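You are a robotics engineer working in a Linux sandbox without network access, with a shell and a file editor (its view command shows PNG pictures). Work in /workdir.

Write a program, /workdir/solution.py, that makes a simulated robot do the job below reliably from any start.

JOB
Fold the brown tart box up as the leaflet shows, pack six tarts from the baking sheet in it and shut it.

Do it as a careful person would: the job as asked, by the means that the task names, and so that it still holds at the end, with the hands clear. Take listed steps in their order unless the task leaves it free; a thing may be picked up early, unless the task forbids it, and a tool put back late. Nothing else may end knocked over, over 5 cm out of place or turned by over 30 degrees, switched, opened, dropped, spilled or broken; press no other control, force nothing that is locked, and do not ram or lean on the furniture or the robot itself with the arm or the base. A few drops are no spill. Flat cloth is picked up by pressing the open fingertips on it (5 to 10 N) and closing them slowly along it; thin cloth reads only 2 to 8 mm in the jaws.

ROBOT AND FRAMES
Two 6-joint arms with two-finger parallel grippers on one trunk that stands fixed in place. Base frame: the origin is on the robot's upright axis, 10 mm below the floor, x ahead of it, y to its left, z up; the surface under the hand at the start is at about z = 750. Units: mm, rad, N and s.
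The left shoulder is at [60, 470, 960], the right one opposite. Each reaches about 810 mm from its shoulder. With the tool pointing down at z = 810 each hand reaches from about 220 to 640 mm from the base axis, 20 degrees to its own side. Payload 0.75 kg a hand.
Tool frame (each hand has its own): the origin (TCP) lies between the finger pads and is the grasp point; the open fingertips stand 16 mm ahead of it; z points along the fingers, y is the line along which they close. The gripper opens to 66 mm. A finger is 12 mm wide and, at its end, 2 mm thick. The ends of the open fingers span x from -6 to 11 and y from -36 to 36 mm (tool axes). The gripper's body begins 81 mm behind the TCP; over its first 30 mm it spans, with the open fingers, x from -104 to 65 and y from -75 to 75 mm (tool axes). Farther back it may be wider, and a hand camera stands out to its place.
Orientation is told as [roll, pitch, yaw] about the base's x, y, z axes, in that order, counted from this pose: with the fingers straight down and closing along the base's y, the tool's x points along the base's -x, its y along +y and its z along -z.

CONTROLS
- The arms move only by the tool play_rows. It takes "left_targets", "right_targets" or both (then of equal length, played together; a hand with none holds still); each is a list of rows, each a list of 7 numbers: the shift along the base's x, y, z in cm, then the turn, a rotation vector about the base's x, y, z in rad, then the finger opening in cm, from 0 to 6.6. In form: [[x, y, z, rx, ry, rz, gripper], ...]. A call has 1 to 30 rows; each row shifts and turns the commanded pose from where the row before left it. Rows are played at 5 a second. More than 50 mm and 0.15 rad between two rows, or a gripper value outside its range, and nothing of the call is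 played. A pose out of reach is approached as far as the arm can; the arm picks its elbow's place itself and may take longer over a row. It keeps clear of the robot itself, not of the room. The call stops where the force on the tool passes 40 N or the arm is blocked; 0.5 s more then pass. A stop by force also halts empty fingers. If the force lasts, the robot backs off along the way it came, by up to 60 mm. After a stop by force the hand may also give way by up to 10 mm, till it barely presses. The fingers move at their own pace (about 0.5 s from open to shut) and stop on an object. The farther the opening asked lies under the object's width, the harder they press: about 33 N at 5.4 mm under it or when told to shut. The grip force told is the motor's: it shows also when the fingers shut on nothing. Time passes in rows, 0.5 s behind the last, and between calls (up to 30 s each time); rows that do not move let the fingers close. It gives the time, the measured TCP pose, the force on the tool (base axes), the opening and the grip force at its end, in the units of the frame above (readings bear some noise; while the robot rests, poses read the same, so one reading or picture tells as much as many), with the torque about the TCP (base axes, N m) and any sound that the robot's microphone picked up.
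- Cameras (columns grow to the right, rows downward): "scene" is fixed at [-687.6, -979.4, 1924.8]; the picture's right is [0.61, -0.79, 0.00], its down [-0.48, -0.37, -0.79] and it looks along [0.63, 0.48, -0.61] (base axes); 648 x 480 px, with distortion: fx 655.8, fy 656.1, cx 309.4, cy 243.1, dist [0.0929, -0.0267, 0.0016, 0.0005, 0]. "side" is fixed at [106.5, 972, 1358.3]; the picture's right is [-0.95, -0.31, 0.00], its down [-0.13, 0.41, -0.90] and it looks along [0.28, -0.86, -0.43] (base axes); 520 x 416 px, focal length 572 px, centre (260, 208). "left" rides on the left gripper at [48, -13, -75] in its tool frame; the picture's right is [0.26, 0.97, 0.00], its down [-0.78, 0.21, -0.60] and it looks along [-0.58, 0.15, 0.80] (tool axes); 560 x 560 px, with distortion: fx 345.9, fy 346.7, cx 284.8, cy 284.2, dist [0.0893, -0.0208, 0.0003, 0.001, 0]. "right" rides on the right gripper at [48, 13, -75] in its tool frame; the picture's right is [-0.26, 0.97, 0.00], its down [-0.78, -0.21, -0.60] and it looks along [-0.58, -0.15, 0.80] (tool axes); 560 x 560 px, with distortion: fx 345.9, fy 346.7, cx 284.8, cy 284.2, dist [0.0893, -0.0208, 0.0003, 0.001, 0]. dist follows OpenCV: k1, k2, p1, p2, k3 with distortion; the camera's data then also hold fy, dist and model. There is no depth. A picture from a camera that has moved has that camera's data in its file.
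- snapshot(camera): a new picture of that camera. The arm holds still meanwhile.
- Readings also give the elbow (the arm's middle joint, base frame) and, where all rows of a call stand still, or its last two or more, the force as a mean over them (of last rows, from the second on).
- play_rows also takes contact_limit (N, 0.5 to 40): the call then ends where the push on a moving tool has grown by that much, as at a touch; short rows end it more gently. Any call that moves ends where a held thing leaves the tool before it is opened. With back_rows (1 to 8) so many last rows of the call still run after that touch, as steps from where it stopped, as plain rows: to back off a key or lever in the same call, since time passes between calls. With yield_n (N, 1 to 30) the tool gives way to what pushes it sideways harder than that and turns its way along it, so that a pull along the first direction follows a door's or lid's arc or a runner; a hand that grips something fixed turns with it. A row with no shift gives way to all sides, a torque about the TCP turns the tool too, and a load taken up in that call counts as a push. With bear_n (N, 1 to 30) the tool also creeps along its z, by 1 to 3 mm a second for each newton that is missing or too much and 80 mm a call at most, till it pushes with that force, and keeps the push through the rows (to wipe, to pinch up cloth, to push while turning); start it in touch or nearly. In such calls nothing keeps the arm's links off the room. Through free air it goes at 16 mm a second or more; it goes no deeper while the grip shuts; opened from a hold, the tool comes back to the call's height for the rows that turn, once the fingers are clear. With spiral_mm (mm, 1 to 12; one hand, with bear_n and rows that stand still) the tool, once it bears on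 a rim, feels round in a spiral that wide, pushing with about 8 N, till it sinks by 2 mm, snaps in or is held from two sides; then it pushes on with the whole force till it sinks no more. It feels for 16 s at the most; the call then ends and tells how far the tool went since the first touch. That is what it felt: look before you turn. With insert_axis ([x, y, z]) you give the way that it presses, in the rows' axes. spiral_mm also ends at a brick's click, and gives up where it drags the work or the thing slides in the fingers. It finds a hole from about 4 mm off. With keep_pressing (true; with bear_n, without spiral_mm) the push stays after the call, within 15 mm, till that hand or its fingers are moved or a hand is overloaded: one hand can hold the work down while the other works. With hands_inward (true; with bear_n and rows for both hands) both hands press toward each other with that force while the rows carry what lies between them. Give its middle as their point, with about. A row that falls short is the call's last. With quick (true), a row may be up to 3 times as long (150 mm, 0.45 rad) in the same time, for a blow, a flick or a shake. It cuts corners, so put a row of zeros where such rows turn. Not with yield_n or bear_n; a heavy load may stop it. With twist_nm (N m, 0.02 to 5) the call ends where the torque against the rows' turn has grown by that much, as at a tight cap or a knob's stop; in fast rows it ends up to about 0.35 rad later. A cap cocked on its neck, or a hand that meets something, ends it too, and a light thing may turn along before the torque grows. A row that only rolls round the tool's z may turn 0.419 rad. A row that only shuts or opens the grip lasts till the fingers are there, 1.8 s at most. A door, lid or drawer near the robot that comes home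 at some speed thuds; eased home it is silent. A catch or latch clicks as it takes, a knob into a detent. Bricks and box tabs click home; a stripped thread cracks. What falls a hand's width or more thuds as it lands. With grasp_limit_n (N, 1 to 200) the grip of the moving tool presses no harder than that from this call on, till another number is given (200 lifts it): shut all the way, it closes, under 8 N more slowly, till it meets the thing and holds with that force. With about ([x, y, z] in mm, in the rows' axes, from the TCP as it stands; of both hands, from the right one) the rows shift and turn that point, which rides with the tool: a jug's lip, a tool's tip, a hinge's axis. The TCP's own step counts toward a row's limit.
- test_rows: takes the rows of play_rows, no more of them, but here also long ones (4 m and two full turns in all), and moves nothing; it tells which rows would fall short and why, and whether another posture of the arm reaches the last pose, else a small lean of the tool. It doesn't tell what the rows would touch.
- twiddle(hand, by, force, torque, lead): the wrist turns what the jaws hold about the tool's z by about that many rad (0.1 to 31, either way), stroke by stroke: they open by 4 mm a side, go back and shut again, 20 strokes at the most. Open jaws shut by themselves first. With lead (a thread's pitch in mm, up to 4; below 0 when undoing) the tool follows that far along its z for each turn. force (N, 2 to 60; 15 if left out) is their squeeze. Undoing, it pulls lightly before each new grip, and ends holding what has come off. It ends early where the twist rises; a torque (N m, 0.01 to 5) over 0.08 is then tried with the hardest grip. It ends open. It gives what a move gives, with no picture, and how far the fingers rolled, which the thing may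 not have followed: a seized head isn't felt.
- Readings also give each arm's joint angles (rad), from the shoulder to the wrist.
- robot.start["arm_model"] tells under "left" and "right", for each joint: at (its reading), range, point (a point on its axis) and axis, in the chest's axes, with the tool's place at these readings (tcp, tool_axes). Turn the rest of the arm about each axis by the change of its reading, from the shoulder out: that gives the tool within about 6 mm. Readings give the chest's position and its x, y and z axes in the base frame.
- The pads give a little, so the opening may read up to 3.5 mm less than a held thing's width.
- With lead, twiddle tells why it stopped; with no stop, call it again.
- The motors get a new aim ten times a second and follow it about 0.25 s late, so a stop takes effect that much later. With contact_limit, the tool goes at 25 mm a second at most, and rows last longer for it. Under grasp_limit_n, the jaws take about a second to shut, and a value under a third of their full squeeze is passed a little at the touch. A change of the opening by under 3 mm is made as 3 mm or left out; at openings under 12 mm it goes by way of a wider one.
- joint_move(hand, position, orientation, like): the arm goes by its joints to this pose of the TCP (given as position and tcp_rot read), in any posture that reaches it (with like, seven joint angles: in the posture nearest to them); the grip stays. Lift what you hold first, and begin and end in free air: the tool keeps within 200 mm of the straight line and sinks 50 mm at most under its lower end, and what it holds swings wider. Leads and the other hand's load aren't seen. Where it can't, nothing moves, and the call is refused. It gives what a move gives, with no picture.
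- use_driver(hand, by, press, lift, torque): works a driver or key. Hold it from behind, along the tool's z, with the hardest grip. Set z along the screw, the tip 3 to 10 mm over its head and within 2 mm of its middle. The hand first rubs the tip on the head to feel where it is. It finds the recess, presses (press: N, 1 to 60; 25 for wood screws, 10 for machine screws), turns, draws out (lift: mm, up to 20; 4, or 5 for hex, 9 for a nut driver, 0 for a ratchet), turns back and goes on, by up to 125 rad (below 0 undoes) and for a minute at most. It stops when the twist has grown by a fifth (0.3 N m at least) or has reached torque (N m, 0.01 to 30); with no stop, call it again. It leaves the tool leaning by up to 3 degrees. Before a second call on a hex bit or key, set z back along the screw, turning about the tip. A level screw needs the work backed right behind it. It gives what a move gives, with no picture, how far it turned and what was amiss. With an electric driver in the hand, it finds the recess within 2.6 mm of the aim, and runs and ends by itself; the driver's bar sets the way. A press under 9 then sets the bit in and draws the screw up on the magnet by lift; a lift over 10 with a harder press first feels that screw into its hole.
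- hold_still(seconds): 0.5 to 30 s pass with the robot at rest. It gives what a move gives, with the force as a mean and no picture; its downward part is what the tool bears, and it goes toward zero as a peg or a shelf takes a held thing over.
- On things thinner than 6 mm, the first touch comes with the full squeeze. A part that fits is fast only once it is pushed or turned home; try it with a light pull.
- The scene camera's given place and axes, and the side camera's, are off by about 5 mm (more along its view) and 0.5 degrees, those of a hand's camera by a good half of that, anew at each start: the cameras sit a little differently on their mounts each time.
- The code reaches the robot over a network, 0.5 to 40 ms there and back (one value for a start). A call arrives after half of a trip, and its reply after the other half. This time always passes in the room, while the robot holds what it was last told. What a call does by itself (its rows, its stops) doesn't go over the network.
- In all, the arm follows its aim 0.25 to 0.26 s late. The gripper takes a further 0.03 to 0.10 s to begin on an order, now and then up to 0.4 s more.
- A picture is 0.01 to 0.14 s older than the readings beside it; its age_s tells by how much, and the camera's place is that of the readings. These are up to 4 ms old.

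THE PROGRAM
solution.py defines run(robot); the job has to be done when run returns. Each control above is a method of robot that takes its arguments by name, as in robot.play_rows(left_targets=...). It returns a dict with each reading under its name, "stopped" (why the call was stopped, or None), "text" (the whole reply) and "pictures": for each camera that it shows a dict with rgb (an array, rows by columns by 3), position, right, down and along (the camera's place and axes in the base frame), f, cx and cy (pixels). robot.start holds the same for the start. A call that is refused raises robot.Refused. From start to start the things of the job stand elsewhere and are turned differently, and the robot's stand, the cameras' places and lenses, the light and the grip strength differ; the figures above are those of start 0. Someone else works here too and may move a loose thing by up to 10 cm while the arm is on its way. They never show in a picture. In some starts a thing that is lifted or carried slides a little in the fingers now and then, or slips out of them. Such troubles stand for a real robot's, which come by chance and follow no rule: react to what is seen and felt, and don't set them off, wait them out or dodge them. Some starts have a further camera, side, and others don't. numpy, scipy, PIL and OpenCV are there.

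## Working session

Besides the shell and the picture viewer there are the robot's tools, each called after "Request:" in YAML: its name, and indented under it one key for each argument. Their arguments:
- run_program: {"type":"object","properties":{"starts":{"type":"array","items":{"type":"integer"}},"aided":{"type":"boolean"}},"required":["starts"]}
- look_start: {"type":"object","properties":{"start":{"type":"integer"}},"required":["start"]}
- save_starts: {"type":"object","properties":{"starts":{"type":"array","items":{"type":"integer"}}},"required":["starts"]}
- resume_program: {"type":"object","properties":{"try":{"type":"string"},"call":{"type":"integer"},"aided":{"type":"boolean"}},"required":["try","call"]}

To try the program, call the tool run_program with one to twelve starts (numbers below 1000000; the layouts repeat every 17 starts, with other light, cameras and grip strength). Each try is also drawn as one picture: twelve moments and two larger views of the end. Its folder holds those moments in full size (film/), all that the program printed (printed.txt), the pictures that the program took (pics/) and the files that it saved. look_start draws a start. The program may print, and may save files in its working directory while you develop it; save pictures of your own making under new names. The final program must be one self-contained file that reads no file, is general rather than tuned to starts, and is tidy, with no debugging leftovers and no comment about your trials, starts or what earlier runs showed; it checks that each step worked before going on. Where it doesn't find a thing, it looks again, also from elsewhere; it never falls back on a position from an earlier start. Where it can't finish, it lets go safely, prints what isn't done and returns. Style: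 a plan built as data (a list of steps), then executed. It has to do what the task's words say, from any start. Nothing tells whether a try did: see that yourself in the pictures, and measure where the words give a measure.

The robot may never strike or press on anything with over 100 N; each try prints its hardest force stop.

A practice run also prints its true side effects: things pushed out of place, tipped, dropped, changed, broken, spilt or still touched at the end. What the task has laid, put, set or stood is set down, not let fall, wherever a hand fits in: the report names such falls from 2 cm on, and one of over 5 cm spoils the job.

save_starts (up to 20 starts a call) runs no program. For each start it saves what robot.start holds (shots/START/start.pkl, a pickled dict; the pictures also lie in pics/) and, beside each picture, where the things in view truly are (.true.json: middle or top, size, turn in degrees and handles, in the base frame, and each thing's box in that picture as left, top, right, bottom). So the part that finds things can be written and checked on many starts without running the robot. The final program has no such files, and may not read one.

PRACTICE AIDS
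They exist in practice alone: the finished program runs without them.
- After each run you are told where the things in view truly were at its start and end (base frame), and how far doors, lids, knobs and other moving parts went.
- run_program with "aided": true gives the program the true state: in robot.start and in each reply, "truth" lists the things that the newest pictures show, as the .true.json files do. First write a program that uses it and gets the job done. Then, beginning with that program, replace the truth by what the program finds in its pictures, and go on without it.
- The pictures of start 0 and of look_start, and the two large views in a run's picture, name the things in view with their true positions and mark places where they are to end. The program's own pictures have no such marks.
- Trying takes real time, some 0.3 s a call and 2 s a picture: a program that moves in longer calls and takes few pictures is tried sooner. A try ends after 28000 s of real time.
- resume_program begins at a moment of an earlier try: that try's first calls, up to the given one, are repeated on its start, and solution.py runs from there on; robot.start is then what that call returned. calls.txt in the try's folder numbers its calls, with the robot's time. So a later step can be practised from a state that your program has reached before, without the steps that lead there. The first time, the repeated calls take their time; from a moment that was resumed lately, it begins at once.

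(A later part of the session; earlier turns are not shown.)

View /tmp/ends.png

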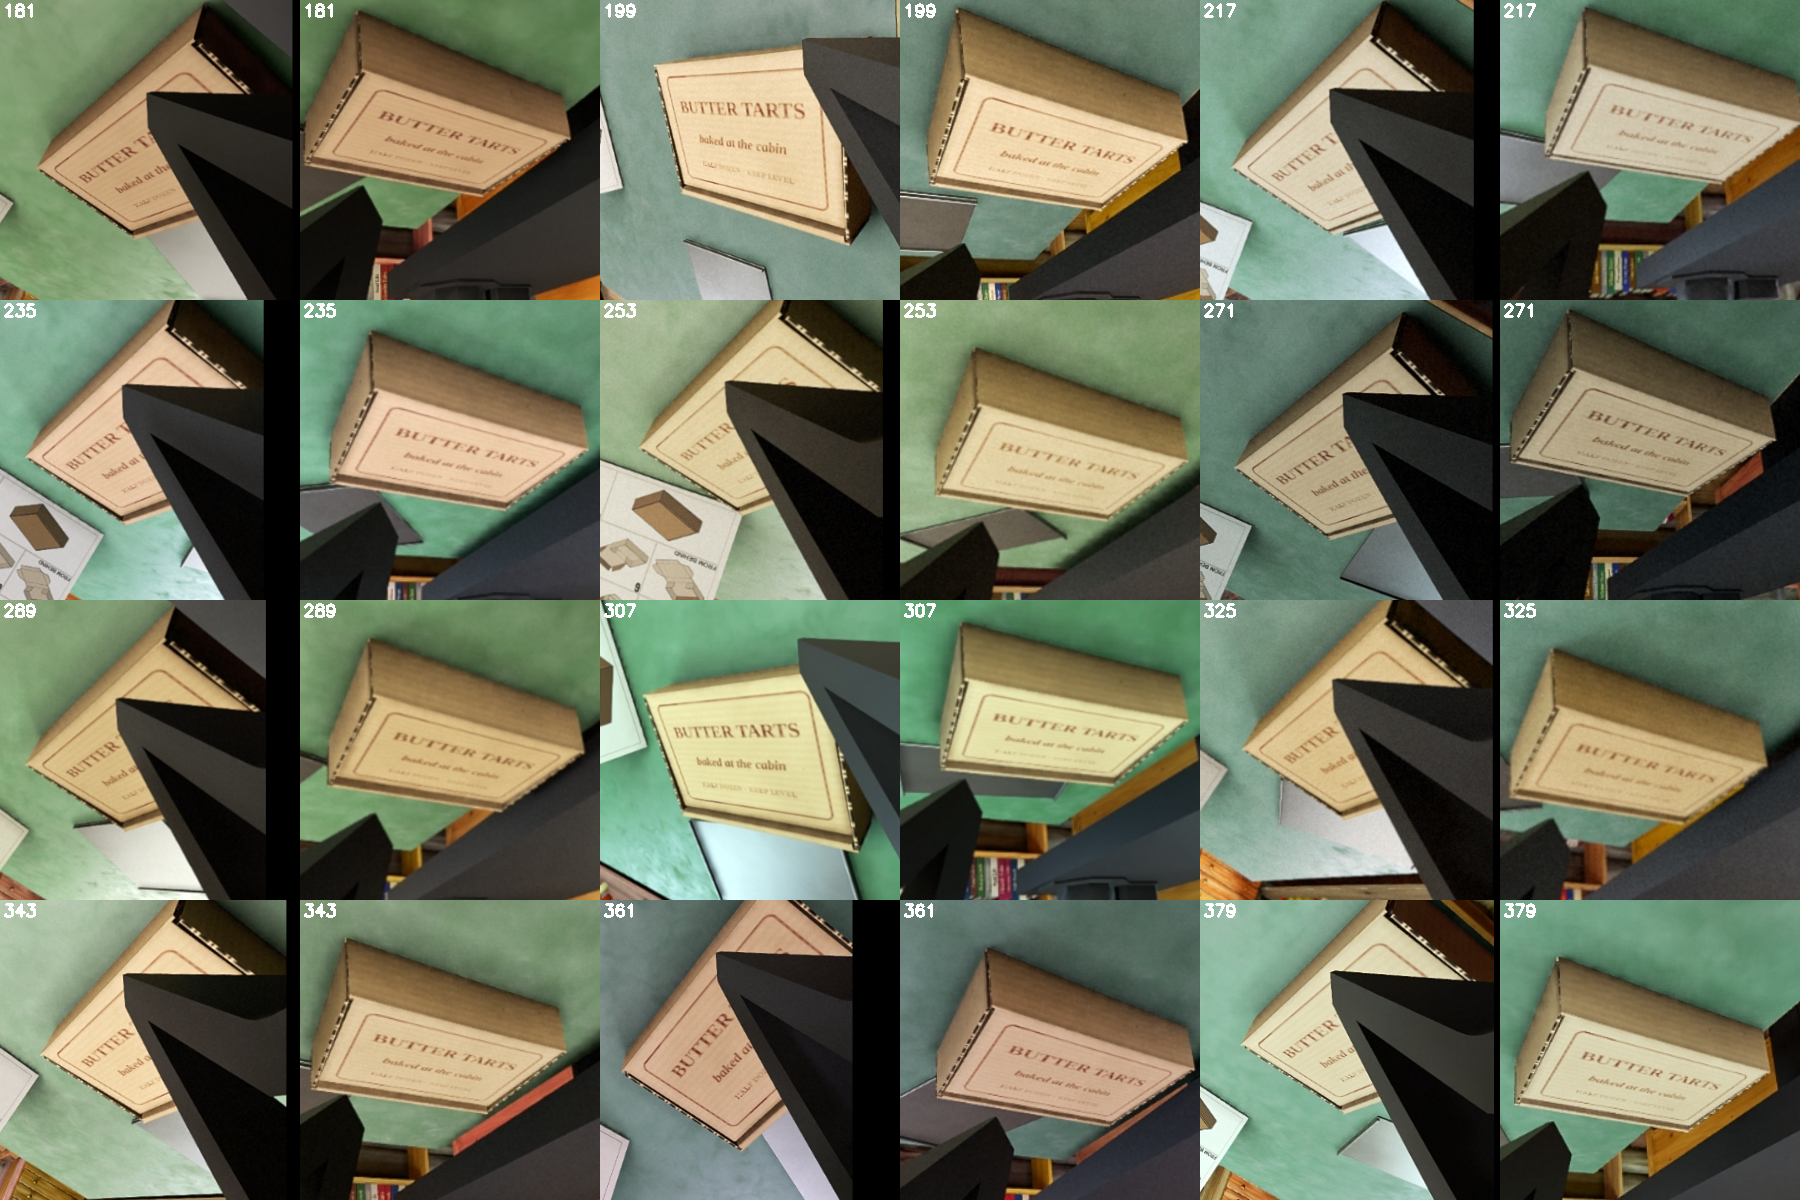

